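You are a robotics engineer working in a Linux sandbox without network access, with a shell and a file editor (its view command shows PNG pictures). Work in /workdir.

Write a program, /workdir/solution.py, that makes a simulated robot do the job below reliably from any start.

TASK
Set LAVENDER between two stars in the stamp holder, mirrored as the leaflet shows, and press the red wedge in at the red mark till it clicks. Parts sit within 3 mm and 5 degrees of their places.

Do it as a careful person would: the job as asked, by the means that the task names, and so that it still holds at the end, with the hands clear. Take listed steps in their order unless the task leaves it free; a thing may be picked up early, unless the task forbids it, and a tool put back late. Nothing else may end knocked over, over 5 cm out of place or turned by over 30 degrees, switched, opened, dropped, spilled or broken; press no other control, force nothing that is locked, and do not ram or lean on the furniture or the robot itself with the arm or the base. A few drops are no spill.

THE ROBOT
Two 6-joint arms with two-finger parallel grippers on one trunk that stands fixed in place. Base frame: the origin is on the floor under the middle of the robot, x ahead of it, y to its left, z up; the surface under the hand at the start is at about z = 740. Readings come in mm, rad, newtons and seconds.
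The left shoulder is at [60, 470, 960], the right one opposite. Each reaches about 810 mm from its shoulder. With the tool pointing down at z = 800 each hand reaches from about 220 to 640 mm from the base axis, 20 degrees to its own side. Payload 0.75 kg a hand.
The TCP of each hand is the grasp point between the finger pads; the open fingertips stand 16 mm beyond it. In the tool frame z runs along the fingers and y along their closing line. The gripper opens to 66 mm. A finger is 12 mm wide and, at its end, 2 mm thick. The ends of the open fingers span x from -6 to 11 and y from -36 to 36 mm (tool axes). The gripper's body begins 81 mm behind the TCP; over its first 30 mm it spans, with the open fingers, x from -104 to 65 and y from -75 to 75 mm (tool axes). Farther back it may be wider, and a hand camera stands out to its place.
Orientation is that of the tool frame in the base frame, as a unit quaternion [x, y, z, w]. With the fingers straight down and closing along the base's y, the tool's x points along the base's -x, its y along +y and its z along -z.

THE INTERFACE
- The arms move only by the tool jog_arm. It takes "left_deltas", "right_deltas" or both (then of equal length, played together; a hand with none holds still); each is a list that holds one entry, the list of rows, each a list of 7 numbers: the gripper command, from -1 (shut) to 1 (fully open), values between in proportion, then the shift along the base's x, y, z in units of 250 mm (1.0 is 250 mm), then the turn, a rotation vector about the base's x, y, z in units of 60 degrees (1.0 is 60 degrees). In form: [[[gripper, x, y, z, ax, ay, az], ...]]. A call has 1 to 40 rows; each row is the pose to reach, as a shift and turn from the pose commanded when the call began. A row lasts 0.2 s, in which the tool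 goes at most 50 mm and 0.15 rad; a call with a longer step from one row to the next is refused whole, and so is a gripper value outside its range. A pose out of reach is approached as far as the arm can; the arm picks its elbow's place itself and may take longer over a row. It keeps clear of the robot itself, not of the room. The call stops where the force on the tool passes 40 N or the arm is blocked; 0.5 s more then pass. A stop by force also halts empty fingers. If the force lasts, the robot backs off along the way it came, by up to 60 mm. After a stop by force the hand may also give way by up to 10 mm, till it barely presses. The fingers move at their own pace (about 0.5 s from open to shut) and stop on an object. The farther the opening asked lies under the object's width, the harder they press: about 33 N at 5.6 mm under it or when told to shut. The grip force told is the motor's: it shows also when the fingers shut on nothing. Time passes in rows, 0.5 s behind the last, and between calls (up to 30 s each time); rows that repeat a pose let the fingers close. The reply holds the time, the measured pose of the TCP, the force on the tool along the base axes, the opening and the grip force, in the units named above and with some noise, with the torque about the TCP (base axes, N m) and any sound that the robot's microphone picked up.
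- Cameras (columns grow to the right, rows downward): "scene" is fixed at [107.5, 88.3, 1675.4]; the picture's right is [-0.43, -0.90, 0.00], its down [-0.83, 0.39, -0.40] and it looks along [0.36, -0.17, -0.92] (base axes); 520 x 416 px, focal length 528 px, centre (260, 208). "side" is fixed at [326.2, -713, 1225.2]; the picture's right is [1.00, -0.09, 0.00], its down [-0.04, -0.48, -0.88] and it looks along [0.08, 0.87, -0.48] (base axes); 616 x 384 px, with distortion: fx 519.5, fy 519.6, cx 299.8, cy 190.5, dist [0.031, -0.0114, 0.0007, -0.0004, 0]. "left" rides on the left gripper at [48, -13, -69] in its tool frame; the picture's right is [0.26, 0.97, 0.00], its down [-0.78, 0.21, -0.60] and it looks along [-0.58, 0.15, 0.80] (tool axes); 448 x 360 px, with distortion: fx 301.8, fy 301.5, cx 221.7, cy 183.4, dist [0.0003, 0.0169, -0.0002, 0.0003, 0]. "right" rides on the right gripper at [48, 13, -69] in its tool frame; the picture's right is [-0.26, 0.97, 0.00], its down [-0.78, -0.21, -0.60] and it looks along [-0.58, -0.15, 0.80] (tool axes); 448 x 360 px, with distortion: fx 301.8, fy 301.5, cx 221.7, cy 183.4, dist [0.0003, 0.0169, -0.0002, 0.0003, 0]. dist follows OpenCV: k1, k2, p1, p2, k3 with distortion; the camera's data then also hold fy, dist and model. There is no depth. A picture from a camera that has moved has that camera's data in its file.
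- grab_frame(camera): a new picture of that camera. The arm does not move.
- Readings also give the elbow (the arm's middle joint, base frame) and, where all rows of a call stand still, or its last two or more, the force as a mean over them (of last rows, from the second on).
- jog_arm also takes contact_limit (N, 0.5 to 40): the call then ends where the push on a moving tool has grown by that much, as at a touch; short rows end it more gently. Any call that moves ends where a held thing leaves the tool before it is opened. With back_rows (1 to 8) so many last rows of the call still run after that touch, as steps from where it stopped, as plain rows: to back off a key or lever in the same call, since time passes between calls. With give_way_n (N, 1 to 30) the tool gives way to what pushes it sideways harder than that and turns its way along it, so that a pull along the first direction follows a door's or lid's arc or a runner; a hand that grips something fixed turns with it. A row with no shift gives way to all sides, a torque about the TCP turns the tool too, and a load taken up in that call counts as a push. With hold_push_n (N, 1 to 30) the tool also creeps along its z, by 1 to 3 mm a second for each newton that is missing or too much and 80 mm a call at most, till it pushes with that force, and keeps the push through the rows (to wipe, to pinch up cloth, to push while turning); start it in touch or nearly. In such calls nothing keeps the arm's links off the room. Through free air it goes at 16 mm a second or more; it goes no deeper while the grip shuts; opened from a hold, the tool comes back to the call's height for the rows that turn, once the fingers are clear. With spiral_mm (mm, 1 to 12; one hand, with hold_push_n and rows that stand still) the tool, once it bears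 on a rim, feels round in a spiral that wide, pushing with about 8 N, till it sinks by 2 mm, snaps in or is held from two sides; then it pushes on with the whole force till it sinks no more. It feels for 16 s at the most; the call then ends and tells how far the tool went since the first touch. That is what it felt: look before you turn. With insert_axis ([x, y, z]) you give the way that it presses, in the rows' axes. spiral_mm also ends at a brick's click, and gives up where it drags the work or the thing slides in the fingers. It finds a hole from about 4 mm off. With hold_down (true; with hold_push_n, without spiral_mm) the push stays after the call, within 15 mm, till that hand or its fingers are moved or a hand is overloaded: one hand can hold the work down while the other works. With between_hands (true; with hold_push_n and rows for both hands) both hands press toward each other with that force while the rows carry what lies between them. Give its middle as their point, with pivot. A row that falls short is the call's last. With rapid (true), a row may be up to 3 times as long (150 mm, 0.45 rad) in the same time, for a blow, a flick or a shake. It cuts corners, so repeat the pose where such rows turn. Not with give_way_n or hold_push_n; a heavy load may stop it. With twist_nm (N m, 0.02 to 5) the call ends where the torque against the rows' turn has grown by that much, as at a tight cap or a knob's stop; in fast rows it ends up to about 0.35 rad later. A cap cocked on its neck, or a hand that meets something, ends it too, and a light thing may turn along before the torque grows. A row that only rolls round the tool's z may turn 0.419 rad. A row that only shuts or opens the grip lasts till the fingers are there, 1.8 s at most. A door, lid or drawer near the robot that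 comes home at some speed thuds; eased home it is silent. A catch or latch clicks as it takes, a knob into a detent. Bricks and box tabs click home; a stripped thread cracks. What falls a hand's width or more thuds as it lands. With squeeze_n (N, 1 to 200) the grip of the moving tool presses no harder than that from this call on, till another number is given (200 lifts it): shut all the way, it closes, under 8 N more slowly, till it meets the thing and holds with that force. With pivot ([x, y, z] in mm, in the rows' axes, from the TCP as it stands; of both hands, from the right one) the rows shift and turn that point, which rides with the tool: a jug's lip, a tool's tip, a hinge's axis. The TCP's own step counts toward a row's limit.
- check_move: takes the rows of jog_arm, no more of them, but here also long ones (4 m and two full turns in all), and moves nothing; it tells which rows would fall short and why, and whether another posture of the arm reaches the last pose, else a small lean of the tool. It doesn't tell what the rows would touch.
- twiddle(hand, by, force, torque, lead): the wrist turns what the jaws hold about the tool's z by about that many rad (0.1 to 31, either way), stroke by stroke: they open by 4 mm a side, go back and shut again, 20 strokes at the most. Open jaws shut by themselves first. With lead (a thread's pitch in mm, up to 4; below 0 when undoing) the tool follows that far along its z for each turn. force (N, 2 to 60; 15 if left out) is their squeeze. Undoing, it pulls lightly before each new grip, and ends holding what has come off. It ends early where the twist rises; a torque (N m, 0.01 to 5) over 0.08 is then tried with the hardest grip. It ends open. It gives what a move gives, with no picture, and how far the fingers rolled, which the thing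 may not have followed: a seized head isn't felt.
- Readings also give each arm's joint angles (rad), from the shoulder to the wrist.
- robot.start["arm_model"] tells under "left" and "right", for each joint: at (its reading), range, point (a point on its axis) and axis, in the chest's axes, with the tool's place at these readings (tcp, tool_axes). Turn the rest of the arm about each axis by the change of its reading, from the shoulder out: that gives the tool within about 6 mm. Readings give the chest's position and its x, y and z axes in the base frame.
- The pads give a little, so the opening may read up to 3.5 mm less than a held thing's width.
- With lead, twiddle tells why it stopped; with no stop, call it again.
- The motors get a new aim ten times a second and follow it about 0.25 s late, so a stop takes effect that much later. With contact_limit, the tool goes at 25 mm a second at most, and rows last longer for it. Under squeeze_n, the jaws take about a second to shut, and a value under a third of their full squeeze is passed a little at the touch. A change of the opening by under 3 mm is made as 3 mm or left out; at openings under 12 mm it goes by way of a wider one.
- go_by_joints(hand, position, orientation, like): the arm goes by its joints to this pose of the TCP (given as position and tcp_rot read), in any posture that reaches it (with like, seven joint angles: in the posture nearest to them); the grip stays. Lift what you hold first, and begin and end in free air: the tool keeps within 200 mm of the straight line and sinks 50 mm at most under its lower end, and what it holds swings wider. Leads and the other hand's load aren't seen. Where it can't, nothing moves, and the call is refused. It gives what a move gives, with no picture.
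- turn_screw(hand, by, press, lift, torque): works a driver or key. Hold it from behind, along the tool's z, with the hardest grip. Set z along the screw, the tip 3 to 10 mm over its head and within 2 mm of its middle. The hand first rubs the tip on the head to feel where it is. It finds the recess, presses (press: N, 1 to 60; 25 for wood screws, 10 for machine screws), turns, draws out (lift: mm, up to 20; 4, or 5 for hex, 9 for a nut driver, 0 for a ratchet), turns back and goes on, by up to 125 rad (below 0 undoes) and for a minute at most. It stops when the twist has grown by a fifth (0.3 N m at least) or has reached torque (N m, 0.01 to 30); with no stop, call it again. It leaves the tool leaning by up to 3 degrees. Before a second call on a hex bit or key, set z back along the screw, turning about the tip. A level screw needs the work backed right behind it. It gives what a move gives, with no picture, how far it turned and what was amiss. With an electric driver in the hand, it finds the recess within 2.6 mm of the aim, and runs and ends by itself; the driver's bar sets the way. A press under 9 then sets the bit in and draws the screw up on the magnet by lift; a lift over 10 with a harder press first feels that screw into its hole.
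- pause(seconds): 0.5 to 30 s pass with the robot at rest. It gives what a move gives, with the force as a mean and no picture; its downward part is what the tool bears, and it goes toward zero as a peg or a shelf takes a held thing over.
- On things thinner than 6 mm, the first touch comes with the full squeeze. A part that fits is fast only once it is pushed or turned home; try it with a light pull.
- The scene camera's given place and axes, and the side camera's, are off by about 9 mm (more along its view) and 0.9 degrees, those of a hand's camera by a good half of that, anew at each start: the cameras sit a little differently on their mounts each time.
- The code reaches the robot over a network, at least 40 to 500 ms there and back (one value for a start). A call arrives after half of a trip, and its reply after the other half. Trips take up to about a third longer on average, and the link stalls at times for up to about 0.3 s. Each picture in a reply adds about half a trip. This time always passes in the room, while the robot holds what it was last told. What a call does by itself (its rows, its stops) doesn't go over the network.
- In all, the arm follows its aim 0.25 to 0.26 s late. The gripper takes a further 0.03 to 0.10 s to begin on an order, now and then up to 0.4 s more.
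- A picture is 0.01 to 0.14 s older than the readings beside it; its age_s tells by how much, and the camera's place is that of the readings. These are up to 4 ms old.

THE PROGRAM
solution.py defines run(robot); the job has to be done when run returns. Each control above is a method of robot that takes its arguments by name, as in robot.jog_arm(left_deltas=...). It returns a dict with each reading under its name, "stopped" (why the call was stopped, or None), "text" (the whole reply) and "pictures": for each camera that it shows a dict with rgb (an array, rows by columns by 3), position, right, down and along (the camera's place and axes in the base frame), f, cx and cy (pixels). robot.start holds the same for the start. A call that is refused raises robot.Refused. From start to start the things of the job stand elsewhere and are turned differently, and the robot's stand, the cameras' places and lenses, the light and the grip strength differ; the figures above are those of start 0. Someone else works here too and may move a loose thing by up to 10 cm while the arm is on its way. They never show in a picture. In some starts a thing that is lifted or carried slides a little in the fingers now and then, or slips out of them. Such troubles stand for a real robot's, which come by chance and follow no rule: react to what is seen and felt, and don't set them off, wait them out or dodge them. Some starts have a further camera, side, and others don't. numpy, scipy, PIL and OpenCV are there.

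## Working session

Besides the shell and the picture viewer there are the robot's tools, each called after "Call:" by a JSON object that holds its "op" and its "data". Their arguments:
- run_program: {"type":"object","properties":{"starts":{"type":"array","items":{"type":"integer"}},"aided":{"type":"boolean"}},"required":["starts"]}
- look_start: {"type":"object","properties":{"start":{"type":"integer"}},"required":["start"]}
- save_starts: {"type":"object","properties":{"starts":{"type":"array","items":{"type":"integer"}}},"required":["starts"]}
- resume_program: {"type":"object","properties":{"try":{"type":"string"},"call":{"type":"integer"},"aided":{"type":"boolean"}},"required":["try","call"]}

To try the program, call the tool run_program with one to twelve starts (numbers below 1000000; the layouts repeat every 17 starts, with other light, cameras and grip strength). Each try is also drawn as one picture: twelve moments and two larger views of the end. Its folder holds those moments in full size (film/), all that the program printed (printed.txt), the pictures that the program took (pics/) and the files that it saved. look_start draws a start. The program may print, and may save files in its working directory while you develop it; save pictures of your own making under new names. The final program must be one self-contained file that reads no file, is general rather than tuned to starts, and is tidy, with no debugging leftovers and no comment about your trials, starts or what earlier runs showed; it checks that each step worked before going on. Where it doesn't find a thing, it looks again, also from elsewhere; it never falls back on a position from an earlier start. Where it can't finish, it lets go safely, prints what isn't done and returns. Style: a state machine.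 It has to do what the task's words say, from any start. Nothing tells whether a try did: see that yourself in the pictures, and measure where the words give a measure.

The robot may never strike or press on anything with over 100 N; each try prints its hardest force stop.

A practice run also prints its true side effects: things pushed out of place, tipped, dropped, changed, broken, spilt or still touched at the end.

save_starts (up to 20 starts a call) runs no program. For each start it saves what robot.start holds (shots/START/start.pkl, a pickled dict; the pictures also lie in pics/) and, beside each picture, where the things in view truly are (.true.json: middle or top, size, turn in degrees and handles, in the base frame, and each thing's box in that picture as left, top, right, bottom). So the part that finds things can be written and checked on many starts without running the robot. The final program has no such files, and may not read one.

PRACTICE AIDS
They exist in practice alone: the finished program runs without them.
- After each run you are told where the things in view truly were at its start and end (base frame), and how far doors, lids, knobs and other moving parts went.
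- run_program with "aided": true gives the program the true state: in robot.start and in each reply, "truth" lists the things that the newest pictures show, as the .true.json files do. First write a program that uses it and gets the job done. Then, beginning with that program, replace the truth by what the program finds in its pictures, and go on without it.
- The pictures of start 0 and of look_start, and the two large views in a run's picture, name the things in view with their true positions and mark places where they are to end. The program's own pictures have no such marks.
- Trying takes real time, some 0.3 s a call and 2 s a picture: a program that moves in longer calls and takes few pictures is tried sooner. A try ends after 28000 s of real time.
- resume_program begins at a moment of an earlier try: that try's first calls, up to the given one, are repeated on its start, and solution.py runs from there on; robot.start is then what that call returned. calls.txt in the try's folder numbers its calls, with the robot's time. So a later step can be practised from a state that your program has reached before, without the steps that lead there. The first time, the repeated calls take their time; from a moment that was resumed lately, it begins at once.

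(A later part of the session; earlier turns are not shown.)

```bash
cd /workdir; ls; wc -l src/*; cat build.sh; cat src/p1_base.py
```

```text
ba0.py
build.sh
c1.py
devlib.py
dry.py
e1.py
e2.py
e3.py
e4.py
e5.py
ed.py
fg.pkl
fg.py
fr.py
fr2.py
fr3.py
fr4.py
g1.py
jd.py
k0.py
km.py
km_chain.py
letters.pkl
mk.sh
pics
replay.py
runs
sheet.py
shots
solution.py
src
start0
t1.py
t2.py
t3.py
t4.py
t5.py
t6.py
truth.py
v
vis0.py
xb.py
   49 src/harness.py
  236 src/p1_base.py
  130 src/p2_arm.py
  358 src/p3_vision.py
  400 src/p4_world.py
  154 src/p5_plan.py
   77 src/x1.py
   92 src/x2.py
 1496 total
#!/bin/bash
# build.sh [job file] : dev build with harness
cd /workdir/src; cat p1_base.py p2_arm.py p3_vision.py p4_world.py p5_plan.py "$@" harness.py > ../solution.py
"""Sets LAVENDER between two stars in the stamp holder and locks the row with the red wedge.

The scene camera gives a rough map. Every picture of a hand camera then refines, in one Kalman filter,
the places of the things and the errors of the arm. A small planner chooses hand and grasp, if need be
by way of the table, and a state machine carries the plan out and checks every step.

Lengths are in mm, angles in rad, poses are 4 x 4 matrices in the base frame.
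"""
import functools
import itertools
import math

import cv2
import numpy as np
from numpy.linalg import inv, norm
from scipy.spatial.transform import Rotation

DEG = math.pi / 180
HANDS = ("left", "right")

# ---------------------------------------------------------------- the things of the job

TABLE_Z = 740.0
WALL_X = 850.0
STAND_EDGE_X, STAND_Z = 215.0, 800.0
WORK_AREA = ((235.0, -560.0), (820.0, 660.0))
BLOCK_HALF = (8.0, 11.0, 13.0)
WEDGE_HALF = (6.0, 11.0, 17.0)
HOLDER_HALF = (105.0, 24.8, 17.0)
LETTER_HEIGHT = 2.0
SLOT_HALF_LENGTH = 87.0
SLOT_DEPTH = 12.0
MARK_X = 96.0
LEAFLET_HALF_WIDTH = 210.0
LEAFLET_HEIGHT = 265.0
LEAFLET_LEAN = 24 * DEG

# From the plain end of the holder to the red mark: a stamp reads backwards.
ROW = "*" + "LAVENDER"[::-1] + "*"
SAME_WHEN_TURNED = "*N"


def arc(x, y, rx, ry):
    """The left half of an ellipse, from its top to its bottom."""
    return [(x - rx * math.sin(a), y + ry * math.cos(a)) for a in np.linspace(0, math.pi, 9)]


# The mirrored letters as strokes on a block's top, seen from above.
BOWL = [(4.4, -7.7), (4.4, 7.7), *arc(0, 3.5, 4.8, 4.2), (4.4, -0.7)]
STROKES = {
    "*": [[(-x, -y), (x, y)] for x, y in ((0, 4.8), (4.2, 2.4), (4.2, -2.4))],
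    "A": [[(-4.8, -7.7), (0, 7.7), (4.8, -7.7)], [(-3.2, -2.5), (3.2, -2.5)]],
    "D": [[(4.6, -7.7), (4.6, 7.7), *arc(1.5, 0, 6.3, 7.7), (4.6, -7.7)]],
    "E": [[(-4.8, 7.7), (4.8, 7.7), (4.8, -7.7), (-4.8, -7.7)], [(4.8, 0), (-2.8, 0)]],
    "L": [[(4.8, 7.7), (4.8, -7.7), (-4.8, -7.7)]],
    "M": [[(-4.8, -7.7), (-4.8, 7.7), (0, -2), (4.8, 7.7), (4.8, -7.7)]],
    "N": [[(-4.8, 7.7), (-4.8, -7.7), (4.8, 7.7), (4.8, -7.7)]],
    "P": [BOWL],
    "R": [BOWL, [(0.3, -0.7), (-4.8, -7.7)]],
    "T": [[(-4.8, 7.7), (4.8, 7.7)], [(0, 7.7), (0, -7.7)]],
    "V": [[(-4.8, 7.7), (0, -7.7), (4.8, 7.7)]],
}

# ---------------------------------------------------------------- poses


def rot_x(a):
    return np.array([[1, 0, 0], [0, math.cos(a), -math.sin(a)], [0, math.sin(a), math.cos(a)]])


def rot_y(a):
    return np.array([[math.cos(a), 0, math.sin(a)], [0, 1, 0], [-math.sin(a), 0, math.cos(a)]])


def rot_z(a):
    return np.array([[math.cos(a), -math.sin(a), 0], [math.sin(a), math.cos(a), 0], [0, 0, 1]])


def frame(rotation=np.eye(3), position=(0, 0, 0)):
    pose = np.eye(4)
    pose[:3, :3], pose[:3, 3] = rotation, position
    return pose


def apply(pose, points):
    return np.asarray(points) @ pose[:3, :3].T + pose[:3, 3]


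def shifted(pose, shift):
    return frame(pose[:3, :3], pose[:3, 3] + shift)


def raised(pose, height):
    return shifted(pose, (0, 0, height))


def nudged(pose, step):
    """The pose shifted by step[:3] and turned about its own origin by the rotation vector step[3:]."""
    turn = cv2.Rodrigues(np.array(step[3:], float))[0]
    return frame(turn @ pose[:3, :3], pose[:3, 3] + step[:3])


def step_between(start, end):
    """The step that nudges start onto end."""
    turn = Rotation.from_matrix(end[:3, :3] @ start[:3, :3].T).as_rotvec()
    return np.r_[end[:3, 3] - start[:3, 3], turn]


def slopes(function, values, delta=1e-5):
    """How the pose function(values) moves with each value, as a 6 x n matrix."""
    here = function(values)
    columns = []
    for change in np.eye(len(values)) * delta:
        there = function(values + change)
        turn = there[:3, :3] @ here[:3, :3].T
        columns.append([*(there[:3, 3] - here[:3, 3]), turn[2, 1], turn[0, 2], turn[1, 0]])
    return np.array(columns).T / delta


def grid(*axes):
    return np.array(list(itertools.product(*axes)), float)


# ---------------------------------------------------------------- the arms' kinematics

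SHOULDER = {"left": np.array([60.0, 470.0, 960.0]), "right": np.array([60.0, -470.0, 960.0])}
UPPER_ARM = np.array([59.55, 0.0, 300.0])
FOREARM = 300.0
WRIST_TO_TCP = 199.75
REACH = 600.0
JOINT_RANGE = np.array([[-2.0, -1.0, 0.42, -1.7, 0.3, -2.9], [2.0, 1.15, 2.6, 1.7, 2.12, 2.9]])


def joint_frames(hand, q):
    """The turns of upper arm, forearm and tool, and the places of elbow and wrist."""
    upper = rot_z(q[0]) @ rot_y(q[1])
    fore = upper @ rot_y(q[2])
    elbow = SHOULDER[hand] + upper @ UPPER_ARM
    return upper, fore, fore @ rot_z(q[3]) @ rot_y(q[4]) @ rot_z(q[5]), elbow, elbow + FOREARM * fore[:, 2]


def forward(hand, q):
    _, _, tool, _, wrist = joint_frames(hand, q)
    return frame(tool, wrist + WRIST_TO_TCP * tool[:, 2])


def wrist_offset(hand, tool):
    return tool[:3, 3] - WRIST_TO_TCP * tool[:3, 2] - SHOULDER[hand]


def inverse(hand, tool):
    """The joint angles for a tool pose; for one out of reach, those of the stretched arm."""
    x, y, z = wrist_offset(hand, tool)
    upper, bend = math.hypot(UPPER_ARM[0], UPPER_ARM[2]), math.atan2(UPPER_ARM[0], UPPER_ARM[2])
    cosine = (x * x + y * y + z * z - upper ** 2 - FOREARM ** 2) / (2 * upper * FOREARM)
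    fold = math.acos(min(max(cosine, -1.0), 0.9995))
    waist = math.atan2(y, x)
    shoulder = math.atan2(math.hypot(x, y), z) - bend - math.atan2(FOREARM * math.sin(fold),
                                                                   upper + FOREARM * math.cos(fold))
    rest = (rot_z(waist) @ rot_y(shoulder + fold + bend)).T @ tool[:3, :3]
    return np.array([waist, shoulder, fold + bend, math.atan2(rest[1, 2], rest[0, 2]),
                     math.acos(min(max(rest[2, 2], -1.0), 1.0)), math.atan2(rest[2, 1], -rest[2, 0])])


def loads(hand, q):
    """Roughly the torque (N m) that the arm's own weight puts on each joint."""
    upper, fore, tool, elbow, wrist = joint_frames(hand, q)
    shoulder = SHOULDER[hand]
    masses = [(0.8, (shoulder + elbow) / 2), (1.0, (elbow + wrist) / 2), (0.9, wrist + 90 * tool[:, 2])]
    joints = [(upper[:, 1], shoulder, masses), (upper[:, 1], elbow, masses[1:]),
              (fore[:, 2], wrist, masses[2:]), ((fore @ rot_z(q[3]))[:, 1], wrist, masses[2:])]
    torques = [sum(0.00981 * m * (a[1] * (c[0] - p[0]) - a[0] * (c[1] - p[1])) for m, c in borne)
               for a, p, borne in joints]
    return np.array([0.0, *torques, 0.0])


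# An arm's errors: joint offsets, give under load, place of the shoulder, and a rest that holds near one posture.
ERROR_SPREAD = np.r_[[0.04] * 6, 0.004, 0.008, 0.03, 0.03, [5.0] * 3, [0.01] * 3, [0.6] * 3, [0.003] * 3]
LOCAL_ERRORS = slice(16, 22)
USUAL_LOAD = np.array([0.0, 8.0, 3.8, 0.0, 0.0, 0.0])


def joint_errors(hand, q, errors):
    return errors[:6] + (loads(hand, q) - USUAL_LOAD) * np.r_[0, errors[6:10], 0]


def shoulder_error(hand, errors):
    return nudged(frame(position=SHOULDER[hand]), errors[10:16]) @ frame(position=-SHOULDER[hand])


def true_tool(hand, q, errors):
    """Where the tool truly is when the joints read q."""
    bent = forward(hand, q + joint_errors(hand, q, errors))
    return nudged(shoulder_error(hand, errors) @ bent, errors[LOCAL_ERRORS])


def joint_readings(hand, tool, errors):
    """What the joints read when the tool truly has this pose."""
    q = bent = inverse(hand, inv(shoulder_error(hand, errors)) @ nudged(tool, -errors[LOCAL_ERRORS]))
    for _ in range(2):
        q = bent - joint_errors(hand, q, errors)
    return q


# ---------------------------------------------------------------- the gripper, in the tool frame

FINGERTIP = 16.0
FULL_OPENING = 66.0
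LEFT_CAMERA = frame(Rotation.from_matrix(np.transpose([[0.25631, 0.96659, 0.00041], [-0.77545, 0.20588, -0.5969],
                                                       [-0.57704, 0.15267, 0.80232]])).as_matrix(),
                    (47.735, -12.668, -70.28))
CAMERA_MOUNT = {"left": LEFT_CAMERA, "right": np.diag([1, -1, 1, 1]) @ LEFT_CAMERA @ np.diag([-1, 1, 1, 1])}

# The outline of a finger as its hand's camera sees it; y counts outward from the pad.
FINGER_OUTLINE = np.array([[[8.04, 2.85, 13.96], [15.0, 17.05, -19.75]],
                           [[4.12, 0.0, 15.73], [-1.87, -0.03, 15.6]],
                           [[-3.25, 0.25, 12.38], [-17.03, 4.07, -26.42]]])

GRIPPER_BODY = np.vstack([
    grid(np.linspace(-30, 38, 5), np.linspace(-75, 75, 11), (-81, -105)),
    grid((46, 67), (-26, -13, 0, 13, 26), (-69, -80, -92)),
    grid((-104, -82, -60), (-22, 0, 22), (-106,)),
    grid((-119,), (-22, 0, 22), (-125, -147)),
    grid((-45, 0, 45), (-45, 0, 45), (-150, -210))])


@functools.lru_cache
def finger_points(opening):
    points = []
    for back in (0, 4, 9, 15, 22, 30, 40, 55, 75):
        inner, outer = opening / 2 + 0.08 * back, opening / 2 + 2.5 + 0.4 * min(back, 50)
        points.append(grid(np.linspace(-4 - 0.33 * back, 7.5 + 0.25 * back, 3), (-outer, -inner, inner, outer),
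                           (FINGERTIP - back,)))
    return np.vstack(points)
```

```bash
cd /workdir; cat src/p2_arm.py src/x1.py src/x2.py src/harness.py
```

```text
# ---------------------------------------------------------------- moving an arm


class Arm:
    """Brings the true tool to a pose, against the arm's errors, its sag and its joints' friction."""

    SAG = np.array([0.0, -0.145, -0.132, -0.8, -0.5, 0.0]) * DEG
    FRICTION = np.array([0.245, 0.28, 0.19, 0.11, 0.055, 0.25]) * DEG
    FRICTION_PER_LOAD = np.array([0.0, 0.052, 0.036, 0.0, 0.0, 0.0]) * DEG

    def __init__(self, robot, hand, errors):
        self.robot, self.hand, self.errors = robot, hand, errors
        self.mount = CAMERA_MOUNT[hand]
        self.opening = FULL_OPENING
        self.lag_bias = np.zeros((2, 6))
        self.note(robot.start)
        self.guess_command()

    def note(self, reply):
        self.reply = reply
        turn = Rotation.from_quat(reply[self.hand + "_tcp_rot"]).as_matrix()
        self.joints = inverse(self.hand, frame(turn, reply[self.hand + "_position"]))
        self.width = reply[self.hand + "_width"]

    def guess_command(self):
        self.command = self.joints + self.lags(self.joints).mean(0)

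    def tool(self):
        return true_tool(self.hand, self.joints, self.errors)

    def joints_for(self, tool):
        return joint_readings(self.hand, tool, self.errors)

    def reaches(self, tool):
        """The joint angles for this pose, or None where the arm can't take it."""
        if norm(wrist_offset(self.hand, tool) - self.errors[10:13]) > REACH:
            return None
        q = self.joints_for(tool)
        return q if (JOINT_RANGE[0] < q).all() and (q < JOINT_RANGE[1]).all() else None

    def lags(self, q):
        """How far the command leads each joint that has come to q falling (row 0) or rising (row 1)."""
        load = loads(self.hand, q)
        band = self.FRICTION + self.FRICTION_PER_LOAD * abs(load)
        return self.SAG * load + np.array([-band, band]) + self.lag_bias

    def command_for(self, q, before):
        """The command that takes the joints from before to q; joints with nothing to do keep theirs."""
        falling, rising = q + self.lags(q)
        return np.where(q > before + 2e-4, rising,
                        np.where(q < before - 2e-4, falling, np.clip(self.command, falling, rising)))

    def learn_lags(self, before):
        """Corrects the lags from where the joints have come to rest in free air."""
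        miss = self.command - self.joints - self.lags(self.joints)
        rose, fell = self.joints > before + 0.003, self.joints < before - 0.003
        falling = np.where(fell, miss[0], np.minimum(miss[0], 0))
        rising = np.where(rose, miss[1], np.maximum(miss[1], 0))
        self.lag_bias += np.array([[0.6, 0.3], [0.3, 0.6]]) @ [falling, rising]

    def send(self, commands, **options):
        """Runs through these joint commands, a row each. Tells whether the arm got through unstopped."""
        grip = self.opening / (FULL_OPENING / 2) - 1
        for first in range(0, len(commands), 22):
            part, start = commands[first:first + 22], forward(self.hand, self.command)
            steps = [step_between(start, forward(self.hand, q)) for q in part]
            rows = [[grip, *map(float, step[:3] / 250), *map(float, step[3:] / (60 * DEG))] for step in steps]
            self.note(self.robot.jog_arm(**{self.hand + "_deltas": [rows]}, **options))
            self.command = part[-1]
            if self.reply["stopped"]:
                self.guess_command()
                return False
        return True

    def follow(self, path, pace=1.0, free=True, **options):
        """Moves through a list of joint angles; pace is a share of the top speed."""
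        before = self.joints
        last_leg = path[-2] if len(path) > 1 else before
        corners = [self.command] + [q + self.lags(q).mean(0) for q in path[:-1]]
        corners.append(self.command_for(path[-1], last_leg))
        dense = np.vstack([np.linspace(a, b, 12, endpoint=False) for a, b in zip(corners, corners[1:])] + corners[-1:])
        poses = [forward(self.hand, q) for q in dense]
        steps = [step_between(a, b) for a, b in zip(poses, poses[1:])]
        time = np.cumsum([0] + [max(norm(s[:3]) / 42, norm(s[3:]) / 0.125, 1e-9) for s in steps]) / pace
        rows = math.ceil(time[-1])
        moments = np.cumsum([0.5] + [1.0] * (rows - 1) + [0.5, 0.0]) * time[-1] / rows
        commands = np.column_stack([np.interp(moments, time, angles) for angles in dense.T])
        arrived = self.send(commands, **options)
        if arrived and free and len(path) == 1:
            self.learn_lags(before)
        return arrived

    def move(self, tool, pace=0.5, **options):
        """Moves the true tool to a pose nearby, in a straight line."""
        start = self.tool()
        step = step_between(start, tool)
        legs = math.ceil(norm(step[:3]) / 15 + 1e-6)
        path = [self.joints_for(nudged(start, step * (leg + 1) / legs)) for leg in range(legs)]
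        return self.follow(path, pace, **options)

    def settle(self, tool, tolerance=1.0, tries=3):
        """Moves to a pose and corrects until the readings put the tool there."""
        for _ in range(tries):
            if not self.move(tool):
                return False
            miss = step_between(self.tool(), tool)
            if norm(miss[:3]) < tolerance and norm(miss[3:]) < tolerance * DEG:
                break
        return True

    def set_opening(self, opening, **options):
        self.opening = opening
        return self.send([self.command] * 2, **options)

    def rest(self, seconds=0.5):
        self.note(self.robot.pause(seconds=seconds))

    def picture(self):
        """A picture of the hand's camera, taken at rest, with the fingers masked."""
        self.rest()
        view = View(self.robot.grab_frame(camera=self.hand)["pictures"][self.hand])
        self.joints = inverse(self.hand, view.pose @ inv(CAMERA_MOUNT[self.hand]))
        view.pose = self.mount
        points = finger_points(self.width)
        for side in (1, -1):
            view.covered |= view.silhouette(points[points[:, 1] * side >= 0])
        view.pose = self.tool() @ self.mount
        return view


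class Job:
    def __init__(self, robot):
        self.robot, self.world = robot, World(robot)
        self.arms = self.world.arms
        self.active = None
        self.calibrated = set()

    def park(self, arm):
        arm.follow(plan_route(self.world, arm, parking(arm.hand)))
        if self.active is arm:
            self.active = None

    def travel(self, arm, tool):
        if self.active not in (None, arm):
            self.park(self.active)
        self.active = arm
        return arm.follow(plan_route(self.world, arm, arm.joints_for(tool)), pace=0.9)

    def prepare(self):
        for arm in self.arms.values():
            q = parking(arm.hand)
            pose = forward(arm.hand, q)
            arm.opening = 40.0
            arm.follow([q])
            arm.note(self.robot.go_by_joints(hand=arm.hand, position=pose[:3, 3].tolist(),
                                             orientation=Rotation.from_matrix(pose[:3, :3]).as_quat().tolist()))
            arm.command, arm.lag_bias = q, 0 * arm.lag_bias
        self.world.scan()

    def view_from(self, arm, point, distance, variety=0):
        tool = plan_view(self.world, arm, point, distance, variety)
        if tool is None:
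            return False
        self.travel(arm, tool)
        if arm.hand not in self.calibrated:
            mount = fit_mount(arm.picture(), arm.hand, arm.width)
            dbg('mount', None if mount is None else step_between(CAMERA_MOUNT[arm.hand], mount))
            if mount is not None:
                arm.mount = mount
                self.calibrated.add(arm.hand)
            arm.set_opening(FULL_OPENING)
        self.world.look(arm)
        return True

    def survey(self):
        w = self.world
        for arm in self.arms.values():
            sh = SHOULDER[arm.hand]
            near = sorted(w.loose(), key=lambda b: norm(b.position - sh))[:7]
            middle = np.mean([b.position for b in near], 0)
            self.view_from(arm, middle, 300)
            self.view_from(arm, middle, 220, 1)
            self.view_from(arm, w.holder.position, 230, 2)
            tried = []
            while True:
                todo = [b for b in w.loose() if (not b.posed or (b.material == WOOD and b.certainty < 0.1)) and b not in tried
                        and min(SHOULDER.values(), key=lambda s: norm(b.position - s)) is sh]
                if not todo:
                    break
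                b = min(todo, key=lambda b: norm(b.position - arm.tool()[:3, 3]))
                tried.append(b)
                self.view_from(arm, b.position, 185, len(tried))
        self.park(self.active)

def show(w):
    for b in w.bodies:
        dbg('   ', ['', 'wood', 'holder', 'red'][b.material], b.letter, b.position.round(1), 'yaw', round(_yaw(b.pose), 1), 'up', b.pose[2, :3].round(), b.posed, round(b.certainty, 2))
    dbg('leaflet', None if w.leaflet is None else (w.leaflet[:3, 3], _yaw(w.leaflet)))

def run(robot):
    j = Job(robot)
    j.prepare()
    show(j.world)
    j.survey()
    show(j.world)
    j.world.scan()
    print(''.join(sorted(b.letter or '?' for b in j.world.loose() if b.material == WOOD)), [b.posed for b in j.world.bodies if b.material != WOOD])
def slot_pose(w, body, x, lift=0.0):
    return w.holder.pose @ frame(position=(x, 0, HOLDER_HALF[2] - SLOT_DEPTH + body.half[2] + lift))

def rel(w, body):
    w.everything()
    L = inv(w.holder.pose) @ body.pose
    s = step_between(np.eye(4), L)
    bottom = apply(L, (0, 0, -body.half[2])) - (0, 0, 17)
    return f"bottom {bottom.round(2)} turn {(s[3:] / DEG).round(2)}"

def pick(self, body, grasp, pose):
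    w, arm = self.world, grasp.arm
    arm.opening = grasp.width + SPARE_OPENING
    offset = inv(body.pose) @ pose @ grasp.tool
    self.travel(arm, hover_over(body.pose @ offset))
    w.look(arm)
    arm.settle(raised(body.pose @ offset, 17), 2)
    w.look(arm)
    arm.settle(body.pose @ offset, 0.8)
    dbg('pick miss', step_between(arm.tool(), body.pose @ offset) * [1, 1, 1, 57, 57, 57])
    arm.set_opening(0.0)
    dbg('closed', arm.width, arm.reply[arm.hand + '_gripper_force'])
    actual = inv(arm.tool()) @ body.pose
    body.arm, body.seat = arm, frame(inv(grasp.tool)[:3, :3], actual[:3, 3] * (1, 0, 1))
    w.remove(body)
    w.held = body
    s0 = body.seat
    arm.move(hover_over(arm.tool()))
    w.look(arm)
    dbg('seat change', step_between(s0, body.seat) * [1, 1, 1, 57, 57, 57], arm.width)

def trim(arm, tool, weights, axes, joints):
    J = slopes(lambda q: true_tool(arm.hand, q, arm.errors), arm.joints)

def insert(self, body, x):
    w, arm = self.world, body.arm
    target = lambda x, lift: slot_pose(w, body, x, lift) @ inv(body.seat)
    self.travel(arm, target(x + 4, 36))
    w.look(arm); dbg('hover', rel(w, body))
    arm.move(target(x + 4, 20))
    dbg('  pred', rel(w, body))
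    w.look(arm); dbg('8 above', rel(w, body))
    arm.move(target(x + 4, 14.5), pace=0.15)
    dbg('  pred', rel(w, body))
    w.look(arm); dbg('2.5 above', rel(w, body))
    for _ in range(2):
        arm.move(target(x + 4, 14), pace=0.15)
        dbg('  pred', rel(w, body))
    w.look(arm); dbg('2 above', rel(w, body), arm.reply[arm.hand + '_wrist_force'])
    arm.move(target(x + 4, 7), pace=0.05)
    dbg('  pred', rel(w, body), arm.reply[arm.hand + '_wrist_force'])
    w.doubt(w.holder, 0.5, 0.005)
    w.look(arm); dbg('5 in', rel(w, body))
    arm.move(target(x + 4, 2), pace=0.1)
    dbg('  pred', rel(w, body), arm.reply[arm.hand + '_wrist_force'])
    arm.move(target(x - 1.5, 2), pace=0.1)
    dbg('  pred', rel(w, body), arm.reply[arm.hand + '_wrist_force'])
    h0 = w.holder.pose
    w.doubt(w.holder, 1.5, 0.01)
    w.look(arm); dbg('pushed', rel(w, body), 'holder moved', step_between(h0, w.holder.pose))
    arm.set_opening(34.0)
    w.held = None
    body.seat = inv(w.holder.pose) @ slot_pose(w, body, x)
    w.row.append(body)
    arm.move(raised(arm.tool(), 40))
    w.look(arm)

def run(robot):
    j = Job(robot)
    j.prepare()
    j.survey()
    w = j.world
    n = 0
    for letter in ROW:
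        x = -79 + 16 * n
        body = [b for b in w.loose() if b.letter == letter][0]
        t = _time.time()
        goals = [(slot_pose(w, body, x + 2) @ frame(rot_z(a)), 0) for a in ((0, math.pi) if letter in SAME_WHEN_TURNED else (0,))]
        grasp, pose, target = plan_move(w, body, goals)
        direct = any(target is g[0] for g in goals)
        dbg('PLAN', letter, grasp.arm.hand, grasp.pitch, direct, round(_time.time() - t, 1))
        if not direct:
            continue
        if target is not goals[0][0]:
            body.pose, pose = body.pose @ frame(rot_z(math.pi)), pose @ frame(rot_z(math.pi))
            grasp.tool = frame(rot_z(math.pi)) @ grasp.tool
        pick(j, body, grasp, pose)
        insert(j, body, x)
        n += 1
        if n == 4:
            break
    j.park(j.active)


# ======== dev harness
import pickle, traceback, time as _time
np.set_printoptions(precision=2, suppress=True, linewidth=200)
_LOGF = open('dev.txt', 'w')
def dbg(*a):
    print(*a, file=_LOGF, flush=True)
class _Rec:
    def __init__(s, r):
        s._r = r; s.start = r.start; s.Refused = r.Refused; s.log = [('start', {}, s._strip(r.start))]; s.truth = {}
    def _strip(s, o):
        o = dict(o)
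        if o.get('pictures'):
            o['pictures'] = {c: dict(p, rgb=cv2.imencode('.png', p['rgb'])[1]) for c, p in o['pictures'].items()}
        return o
    def __getattr__(s, n):
        f = getattr(s._r, n)
        def g(**k):
            o = f(**k)
            if not 'HOOK' in globals(): s.log.append((n, k, s._strip(o)))
            else: s.log.append(None)
            if o.get('truth'): s.truth = o['truth']
            if n == 'jog_arm':
                extra = [l for l in o['text'].split('\n') if any(w in l.lower() for w in ('reach', 'sound', 'click', 'thud', 'heard', 'left the', 'slip'))]
                if o['stopped'] or extra: dbg('   !! call', len(s.log) - 1, o['stopped'], extra)
            return o
        return g
_look = World.look
def _yaw(p): return math.degrees(math.atan2(p[1, 0], p[0, 0]))
def _dlook(self, arm):
    t = _time.time(); before = arm.tool(); e0 = arm.errors.copy()
    v = _look(self, arm)
    d = step_between(true_tool(arm.hand, arm.joints, e0), arm.tool())
    dbg('  look', len(self.robot.log) - 1, arm.hand, 'corr', d[:3].round(1), (d[3:] / DEG).round(1), 'sup', ' '.join(f"{b.letter or ['','?','H','W'][b.material]}{s:.1f}" for b, s in v.supports.items()),
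        'n', len(self.bodies), ('held %.2f' % self.held.support) if self.held else '')
    hook = globals().get('HOOK')
    if hook: hook(self, arm, v, len(self.robot.log) - 1)
    return v
World.look = _dlook
_run = run
def run(robot):
    r = _Rec(robot)
    try:
        _run(r)
    except Exception:
        traceback.print_exc(); dbg(traceback.format_exc())
    finally:
        if not 'HOOK' in globals(): pickle.dump(r.log, open('log.pkl', 'wb'))
```

```bash
cd /workdir; cat src/p3_vision.py
```

```text
# ---------------------------------------------------------------- pictures

TABLE, WOOD, BROWN, RED, DARK, WHITE = range(6)
# What a material may look like, in shade or in glare.
LOOKS = {WOOD: (WOOD, WHITE), RED: (RED, BROWN), BROWN: (BROWN, WOOD, RED, DARK, WHITE)}


def sample(image, pixels, mode=cv2.INTER_LINEAR):
    return cv2.remap(image, np.ascontiguousarray(pixels, np.float32), None, mode, borderMode=cv2.BORDER_REPLICATE)


def square(size):
    return np.ones((size, size), np.uint8)


class View:
    """A picture with its camera's pose, and each pixel sorted by its colour relative to the green table's."""

    def __init__(self, picture):
        self.rgb = picture["rgb"].astype(np.float32)
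        self.size = np.array(self.rgb.shape[1::-1])
        axes = np.column_stack([picture["right"], picture["down"], picture["along"]])
        self.pose = frame(Rotation.from_matrix(axes).as_matrix(), picture["position"])
        self.focal = np.array([picture["f"], picture.get("fy", picture["f"])], float)
        self.centre = np.array([picture["cx"], picture["cy"]], float)
        self.distortion = np.array(picture.get("dist", np.zeros(5)), float)

        smooth = cv2.GaussianBlur(self.rgb, (0, 0), 0.8) + 4
        red, blue = (np.log(smooth[..., channel] / smooth[..., 1]) for channel in (0, 2))
        light = smooth.mean(2)
        green = (red < 0) & (blue < 0) & (red + blue < -0.15) & (light > 45)
        if not green.any():
            green = light > 0
        level = np.median(light[green])
        red, blue, self.light = red - np.median(red[green]), blue - np.median(blue[green]), light / level
        warm = (red - blue > np.where(self.light > 1.05, 0.17, 0.24)) & (red > 0.12)
        self.labels = np.select(
            [red + 1.2 * blue > 0.62, warm & ((red + 0.7 * blue > 0.23) | (self.light < 0.42)), warm,
             (red < 0.09) & (abs(blue) < 0.07) & (self.light > 0.33), self.light > 0.95],
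            [RED, BROWN, WOOD, TABLE, WHITE], DARK).astype(np.uint8)
        self.covered = np.zeros_like(self.labels)
        r, g, b = self.rgb.transpose(2, 0, 1) * (130 / level)
        self.colours = np.dstack([(r + 2 * g + b) / 4, 2 * (r - g), 1.2 * (g - b)]).astype(np.float32)

    @property
    def eye(self):
        return self.pose[:3, 3]

    def local(self, points):
        return (points - self.eye) @ self.pose[:3, :3]

    def pixels(self, local):
        flat = local[..., :2] / np.maximum(local[..., 2:], 1)
        x, y = flat[..., :1], flat[..., 1:]
        r2 = np.minimum(x * x + y * y, 2)
        k1, k2, p1, p2, k3 = self.distortion
        skew = np.concatenate([2 * p1 * x * y + p2 * (r2 + 2 * x * x), 2 * p2 * x * y + p1 * (r2 + 2 * y * y)], -1)
        return (flat * (1 + r2 * (k1 + r2 * (k2 + r2 * k3))) + skew) * self.focal + self.centre

    def project(self, points):
        return self.pixels(self.local(points))

    def shows(self, points, margin=4):
        pixels = self.project(points)
        inside = (self.local(points)[:, 2] > 20) & (pixels > margin).all(1) & (pixels < self.size - margin).all(1)
        return inside & (sample(self.covered, pixels[None], cv2.INTER_NEAREST)[0] == 0)

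    def on_plane(self, pixels, z):
        """Where the rays through these pixels meet the height z."""
        pixels = np.atleast_2d(pixels).astype(float)
        rays = np.c_[(pixels - self.centre) / self.focal, np.ones(len(pixels))]
        for _ in range(3):
            rays[:, :2] += (pixels - self.pixels(rays)) / self.focal
        rays = rays @ self.pose[:3, :3].T
        return self.eye + rays * (z - self.eye[2]) / np.minimum(rays[:, 2:], -1e-3)

    def scale(self, point):
        """Pixels per mm at a point."""
        return self.focal[0] / max(self.local(point)[2], 1)

    def gradients(self, points, normals):
        """How far each point's pixel moves along its normal per mm that the point moves along x, y and z."""
        local = self.local(points)
        flat = normals * self.focal / local[:, 2:]
        return np.c_[flat, -(flat * local[:, :2]).sum(1) / local[:, 2]] @ self.pose[:3, :3].T

    def share(self, mask, *labels):
        return np.isin(self.labels[mask], labels).mean() if mask.any() else 0.0

    def silhouette(self, points):
        mask = np.zeros(self.labels.shape, np.uint8)
        hull = cv2.convexHull(np.round(np.clip(self.project(points), -4000, 4000) * 8).astype(np.int32))
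        return cv2.fillConvexPoly(mask, hull, 1, shift=3)

    def patches(self, mask):
        """The patches of a mask that lie on the work area."""
        mask = cv2.morphologyEx(mask.astype(np.uint8), cv2.MORPH_OPEN, square(3))
        outlines = cv2.findContours(mask, cv2.RETR_LIST, cv2.CHAIN_APPROX_SIMPLE)[0]
        blobs = [Blob(self, outline) for outline in outlines if cv2.contourArea(outline, True) < -20]
        return [blob for blob in blobs if (WORK_AREA[0] < blob.place()[:2]).all()
                and (blob.place()[:2] < WORK_AREA[1]).all() and blob.area() > 150]

    def islands(self):
        """The blocks and wedges that are seen whole, with the table all round them."""
        found = self.patches((self.labels != TABLE) | (cv2.dilate(self.covered, square(3)) > 0))
        return [blob for blob in found if 280 < blob.area() < 1700 and blob.fill > 0.85 and blob.material
                and (blob.hull > 0).all() and (blob.hull < self.size - 1).all()]


class Blob:
    """The convex hull of a patch of a picture."""

    def __init__(self, view, outline):
        self.view, self.hull = view, cv2.convexHull(outline)[:, 0]
        self.fill = cv2.contourArea(outline) / cv2.contourArea(self.hull)
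        self.mask = cv2.fillConvexPoly(np.zeros(view.labels.shape, np.uint8), self.hull, 1)
        rows, columns = np.nonzero(self.mask)
        self.count, self.middle = len(rows), np.array([columns.mean(), rows.mean()])
        shares = np.bincount(view.labels[rows, columns], minlength=6) / self.count
        self.material = RED if shares[RED] > 0.3 else WOOD if shares[WOOD] > 0.15 else None

    def on_table(self):
        """The share of the blob's surroundings that is table."""
        return self.view.share(cv2.dilate(self.mask, square(9)) > cv2.dilate(self.mask, square(5)), TABLE)

    def place(self):
        return self.view.on_plane(self.middle, TABLE_Z + 13)[0]

    def area(self):
        return self.count / self.view.scale(self.place()) ** 2


# ---------------------------------------------------------------- things and their edges

# The ways a box can rest, by the side that is up; the first is upright, the last upside down.
RESTS = [np.eye(3), rot_y(90 * DEG), rot_y(-90 * DEG), rot_x(90 * DEG), rot_x(-90 * DEG), rot_x(180 * DEG)]
CORNERS = grid((-1, 1), (-1, 1), (-1, 1))


class Body:
    """A box-shaped thing: letter block, wedge or holder."""

    def __init__(self, material, position):
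        self.material = material
        self.half = np.array({WOOD: BLOCK_HALF, RED: WEDGE_HALF, BROWN: HOLDER_HALF}[material])
        self.pose = self.resting(np.eye(3), position)
        self.arm = self.seat = None
        self.forget()

    def forget(self):
        self.posed, self.letter, self.certainty, self.letter_end_seen = False, None, 0.0, 0.0

    @property
    def position(self):
        return self.pose[:3, 3]

    @property
    def upright(self):
        return self.posed and self.pose[2, 2] > 0.9

    def corners(self):
        return apply(self.pose, CORNERS * self.half)

    def resting(self, rotation, position):
        """The pose of standing on the table, so turned, at this x and y."""
        on_letter = self.material == WOOD and rotation[2, 2] < -0.9
        return frame(rotation, (*position[:2], TABLE_Z + abs(rotation[2]) @ self.half + on_letter * LETTER_HEIGHT))

    def hides(self, eye, points):
        """Which points lie behind the body, seen from the eye."""
        to_body = inv(self.pose)
        start = apply(to_body, eye)
        way = apply(to_body, points) - start + 1e-9
        near, far = (-self.half - 0.8 - start) / way, (self.half + 0.8 - start) / way
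        enter, leave = np.minimum(near, far).max(1), np.maximum(near, far).min(1)
        return (enter < leave) & (enter < 1) & (leave > 0)

    def distances(self, points):
        """How far each point lies outside the body, raised letter included; below zero inside."""
        grown = (0, 0, LETTER_HEIGHT / 2 * (self.material == WOOD))
        half = self.half + grown if self.posed else np.full(3, 18.0)
        beyond = abs(apply(inv(self.pose), points) - grown) - half
        return norm(np.maximum(beyond, 0), axis=1) + np.minimum(beyond.max(1), 0)

    def edge_points(self, view):
        """Points along the edges that face the camera: place, direction, way into the body, whether on the outline."""
        eye, found = apply(inv(self.pose), view.eye), []
        for along, first, second in ((0, 1, 2), (1, 2, 0), (2, 0, 1)):
            for signs in itertools.product((-1, 1), repeat=2):
                normals = np.eye(3)[[first, second]] * np.array(signs)[:, None]
                middle, direction = normals.sum(0) * self.half, np.eye(3)[along]
                facing = normals @ (eye - middle) / norm(eye - middle)
                if facing.max() <= 0 or 0 < facing.min() < 0.12:
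                    continue
                outline = facing.min() <= 0
                pixels = 2 * self.half[along] * view.scale(apply(self.pose, middle))
                count = int(min(max(pixels / 3, 3), self.half[along] + 8))
                inward = -normals[facing.argmin()] if outline else -normals.sum(0)
                for t in np.linspace(-1, 1, count + 2)[1:-1]:
                    found.append([*(middle + t * self.half * direction), *direction, *inward, outline])
        found = np.array(found).reshape(-1, 10)
        return found[:, :3], found[:, 3:6], found[:, 6:9], found[:, 9] > 0


def find_steps(view, pixels, normals, reach, accept):
    """Searches along each normal for the strongest step in colour between two accepted labels.

    Returns the offset of the step in pixels and its strength, which is zero where there is none.
    """
    offsets = np.arange(-math.ceil(reach) - 3, math.ceil(reach) + 3.01, 0.5)
    line = pixels[:, None] + offsets[:, None] * normals[:, None]
    across = normals[:, None, ::-1] * (1, -1)
    colours = sum(sample(view.colours, line + side * across) for side in (-1, 0, 1)) / 3
    labels = sample(view.labels, line, cv2.INTER_NEAREST)
    contrast = norm(colours[:, 8:-4] + colours[:, 7:-5] - colours[:, 4:-8] - colours[:, 5:-7], axis=2) / 3
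    before, here, after = contrast[:, :-2], contrast[:, 1:-1], contrast[:, 2:]
    usable = (here >= before) & (here > after) & (here > 5) & accept(labels[:, 2:-12], labels[:, 12:-2])
    usable &= sample(view.covered, line, cv2.INTER_NEAREST)[:, 7:-7] == 0
    offsets = offsets[7:-7]
    best = (here * usable * np.exp(-0.5 * (offsets / reach) ** 2)).argmax(1)
    pick = np.arange(len(best)), best
    bend = np.minimum(before[pick] - 2 * here[pick] + after[pick], -1e-6)
    return offsets[best] + np.clip(0.25 * (before[pick] - after[pick]) / bend, -0.5, 0.5), here[pick] * usable[pick]


class Edges:
    """The edges of one body as found in a picture, within reach (pixels) of where they are expected."""

    def __init__(self, view, body, others, reach):
        self.view, self.body, self.reach = view, body, reach
        points, directions, inward, outline = body.edge_points(view)
        world, turn = apply(body.pose, points), body.pose[:3, :3]
        pixels = view.project(world)
        tangents = view.project(world + 0.1 * directions @ turn.T) - pixels
        normals = tangents[:, ::-1] * (1, -1) / (norm(tangents, axis=1, keepdims=True) + 1e-9)
        normals *= -np.sign(((view.project(world + 0.1 * inward @ turn.T) - pixels) * normals).sum(1))[:, None]
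        seen = view.shows(world)
        for other in others:
            if other is not body and seen.any():
                seen &= ~other.hides(view.eye, world)
        self.points, self.normals, self.outline = points[seen], normals[seen], outline[seen]
        self.pixels, self.weights, self.expected = pixels[seen], np.zeros(seen.sum()), 0
        if seen.any():
            self.search()

    def search(self):
        looks = LOOKS[self.body.material]
        behind = (TABLE,) if self.body.material == BROWN else (TABLE, BROWN)

        def accept(inside, outside):
            beyond = np.where(self.outline[:, None], np.isin(outside, behind), np.isin(outside, looks))
            return np.isin(inside, looks) & beyond
        background = sample(self.view.labels, (self.pixels + 3 * self.normals)[None], cv2.INTER_NEAREST)[0]
        self.expected = (self.outline & np.isin(background, (*behind, self.body.material))).sum()
        offsets, strength = find_steps(self.view, self.pixels, self.normals, self.reach, accept)
        self.pixels = self.pixels + (offsets + 0.2 * self.outline)[:, None] * self.normals
        self.weights = np.minimum(strength / 20, 1) * np.where(self.outline, 1, 0.5)

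    def misses(self):
        return ((self.view.project(apply(self.body.pose, self.points)) - self.pixels) * self.normals).sum(1)

    def support(self):
        """The share of the expected outline that is found where the body is thought to be."""
        return ((self.weights > 0) & self.outline & (abs(self.misses()) < 1.3)).sum() / max(self.expected, 8)

    def equations(self):
        """The misses, their weights, and their slopes by a step of the body and by a step of the camera."""
        world, misses = apply(self.body.pose, self.points), self.misses()
        gradients = self.view.gradients(world, self.normals)
        weights = (self.weights / max(0.7, 0.2 * self.reach) / (1 + (misses / (0.35 * self.reach)) ** 2)) ** 2
        return (misses, weights, np.c_[gradients, np.cross(world - self.body.position, gradients)],
                -np.c_[gradients, np.cross(world - self.view.eye, gradients)])


def narrowing(reach):
    """Search distances in pixels, from this one down to the finest."""
    return [max(2.0, reach * 0.6 ** i) for i in range(max(0, math.ceil(math.log(reach / 2, 1 / 0.6))) + 2)]


def fit_body(view, body, others, spread, reach, axes=np.eye(3)):
    """Moves a body onto its edges in a picture; spread is the prior doubt of shift and turn along these axes."""
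    start, basis = body.pose, np.kron(np.eye(2), axes) * spread
    x = np.zeros(6)
    for distance in narrowing(reach):
        edges = Edges(view, body, others, distance)
        for _ in range(2):
            misses, weights, by_body, _ = edges.equations()
            by_x = by_body @ basis
            x -= np.linalg.solve(by_x.T * weights @ by_x + np.eye(6), by_x.T * weights @ misses + x)
            body.pose = nudged(start, basis @ x)
    return edges.support()


def fit_mount(view, hand, opening):
    """Finds from the fingers' outline how the camera sits on the gripper; None if they aren't seen clearly."""
    lines = [np.linspace(*line, count) for line, count in zip(FINGER_OUTLINE, (24, 8, 24))]
    points = np.vstack([(line + (0, opening / 2, 0)) * (1, side, 1) for side in (1, -1) for line in lines])
    directions = np.vstack([np.gradient(line, axis=0) * (1, side, 1) for side in (1, -1) for line in lines])
    middles = np.c_[np.ones(len(points)), np.sign(points[:, 1]) * (opening / 2 + 3), np.full(len(points), 4)]
    spread, best = np.r_[[3.5] * 3, [0.005] * 3], (0.6, None)
    view.labels, view.covered = np.where(view.light < 0.68, DARK, TABLE).astype(np.uint8), 0 * view.covered
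    for x in np.c_[grid((0, -1.2, 1.2), (0, -1.2, 1.2), (0,)), np.zeros((9, 3))]:
        for reach in narrowing(24):
            view.pose = nudged(CAMERA_MOUNT[hand], spread * x)
            pixels = view.project(points)
            normals = (view.project(points + directions) - pixels)[:, ::-1] * (1, -1)
            normals /= norm(normals, axis=1, keepdims=True)
            normals *= np.sign(((pixels - view.project(middles)) * normals).sum(1))[:, None]
            offsets, strength = find_steps(view, pixels, normals, reach,
                                           lambda inside, outside: (inside == DARK) & (outside == TABLE))
            found = (strength > 8) & view.shows(points)
            weights = found / (0.3 * reach * (1 + (offsets / (0.35 * reach)) ** 2)) ** 2
            gradients = view.gradients(points, normals)
            by_x = np.c_[gradients, np.cross(points - view.eye, gradients)] * spread
            x = x - np.linalg.solve(by_x.T * weights @ by_x + np.eye(6), by_x.T * weights @ offsets + x)
        score = (found & (abs(offsets) < 0.6)).sum() / view.shows(points).sum()
        if score > best[0]:
            best = (score, nudged(CAMERA_MOUNT[hand], spread * x))
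    return best[1]


# ---------------------------------------------------------------- reading letters

LETTER_GRID = np.dstack(np.meshgrid(np.arange(-7.25, 7.3, 0.25), np.arange(-10.25, 10.3, 0.25)))


def draw_letter(strokes):
    image = np.zeros(LETTER_GRID.shape[:2], np.float32)
    for stroke in strokes:
        for a, b in zip(np.array(stroke), np.array(stroke[1:])):
            t = np.clip((LETTER_GRID - a) @ (b - a) / ((b - a) @ (b - a)), 0, 1)
            image = np.maximum(image, np.clip(5.1 - 4 * norm(LETTER_GRID - a - t[..., None] * (b - a), axis=2), 0, 1))
    return image.astype(np.float32)


LETTERS = {(letter, turned): draw_letter([np.array(stroke) * (-1 if turned else 1) for stroke in strokes])
           for letter, strokes in STROKES.items() for turned in (False, True)
           if not (turned and letter in SAME_WHEN_TURNED)}


def match_letters(view, pose, slack=1.0, keys=LETTERS):
    """How well each letter, as it is or turned by half, matches the top of a block; also where it lies on it."""
    pad = round(slack * 4)
    flat = np.dstack(np.meshgrid(*((np.arange(n + 2 * pad) - (n - 1) / 2 - pad) / 4 for n in LETTER_GRID.shape[1::-1])))
    points = apply(pose, np.dstack([flat, np.full(flat.shape[:2], BLOCK_HALF[2] + LETTER_HEIGHT / 2)]))
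    darkness = -np.log(sample(view.rgb[..., 0], view.project(points)) + 10)
    eye = apply(inv(pose), view.eye) - (0, 0, BLOCK_HALF[2])
    lean = 4 * LETTER_HEIGHT * eye[:2] / max(eye[2], 0.3 * norm(eye))
    matches = {}
    for key in keys:
        layers = [cv2.warpAffine(LETTERS[key], np.c_[np.eye(2), lean * height], LETTER_GRID.shape[1::-1])
                  for height in (-0.5, 0, 0.5)]
        template = cv2.GaussianBlur(np.max(layers, 0), (0, 0), 1 + 2.5 / view.scale(pose[:3, 3]))
        _, score, _, place = cv2.minMaxLoc(cv2.matchTemplate(darkness, template, cv2.TM_CCOEFF_NORMED))
        matches[key] = (score, (np.array(place) - pad) / 4)
    return matches
```

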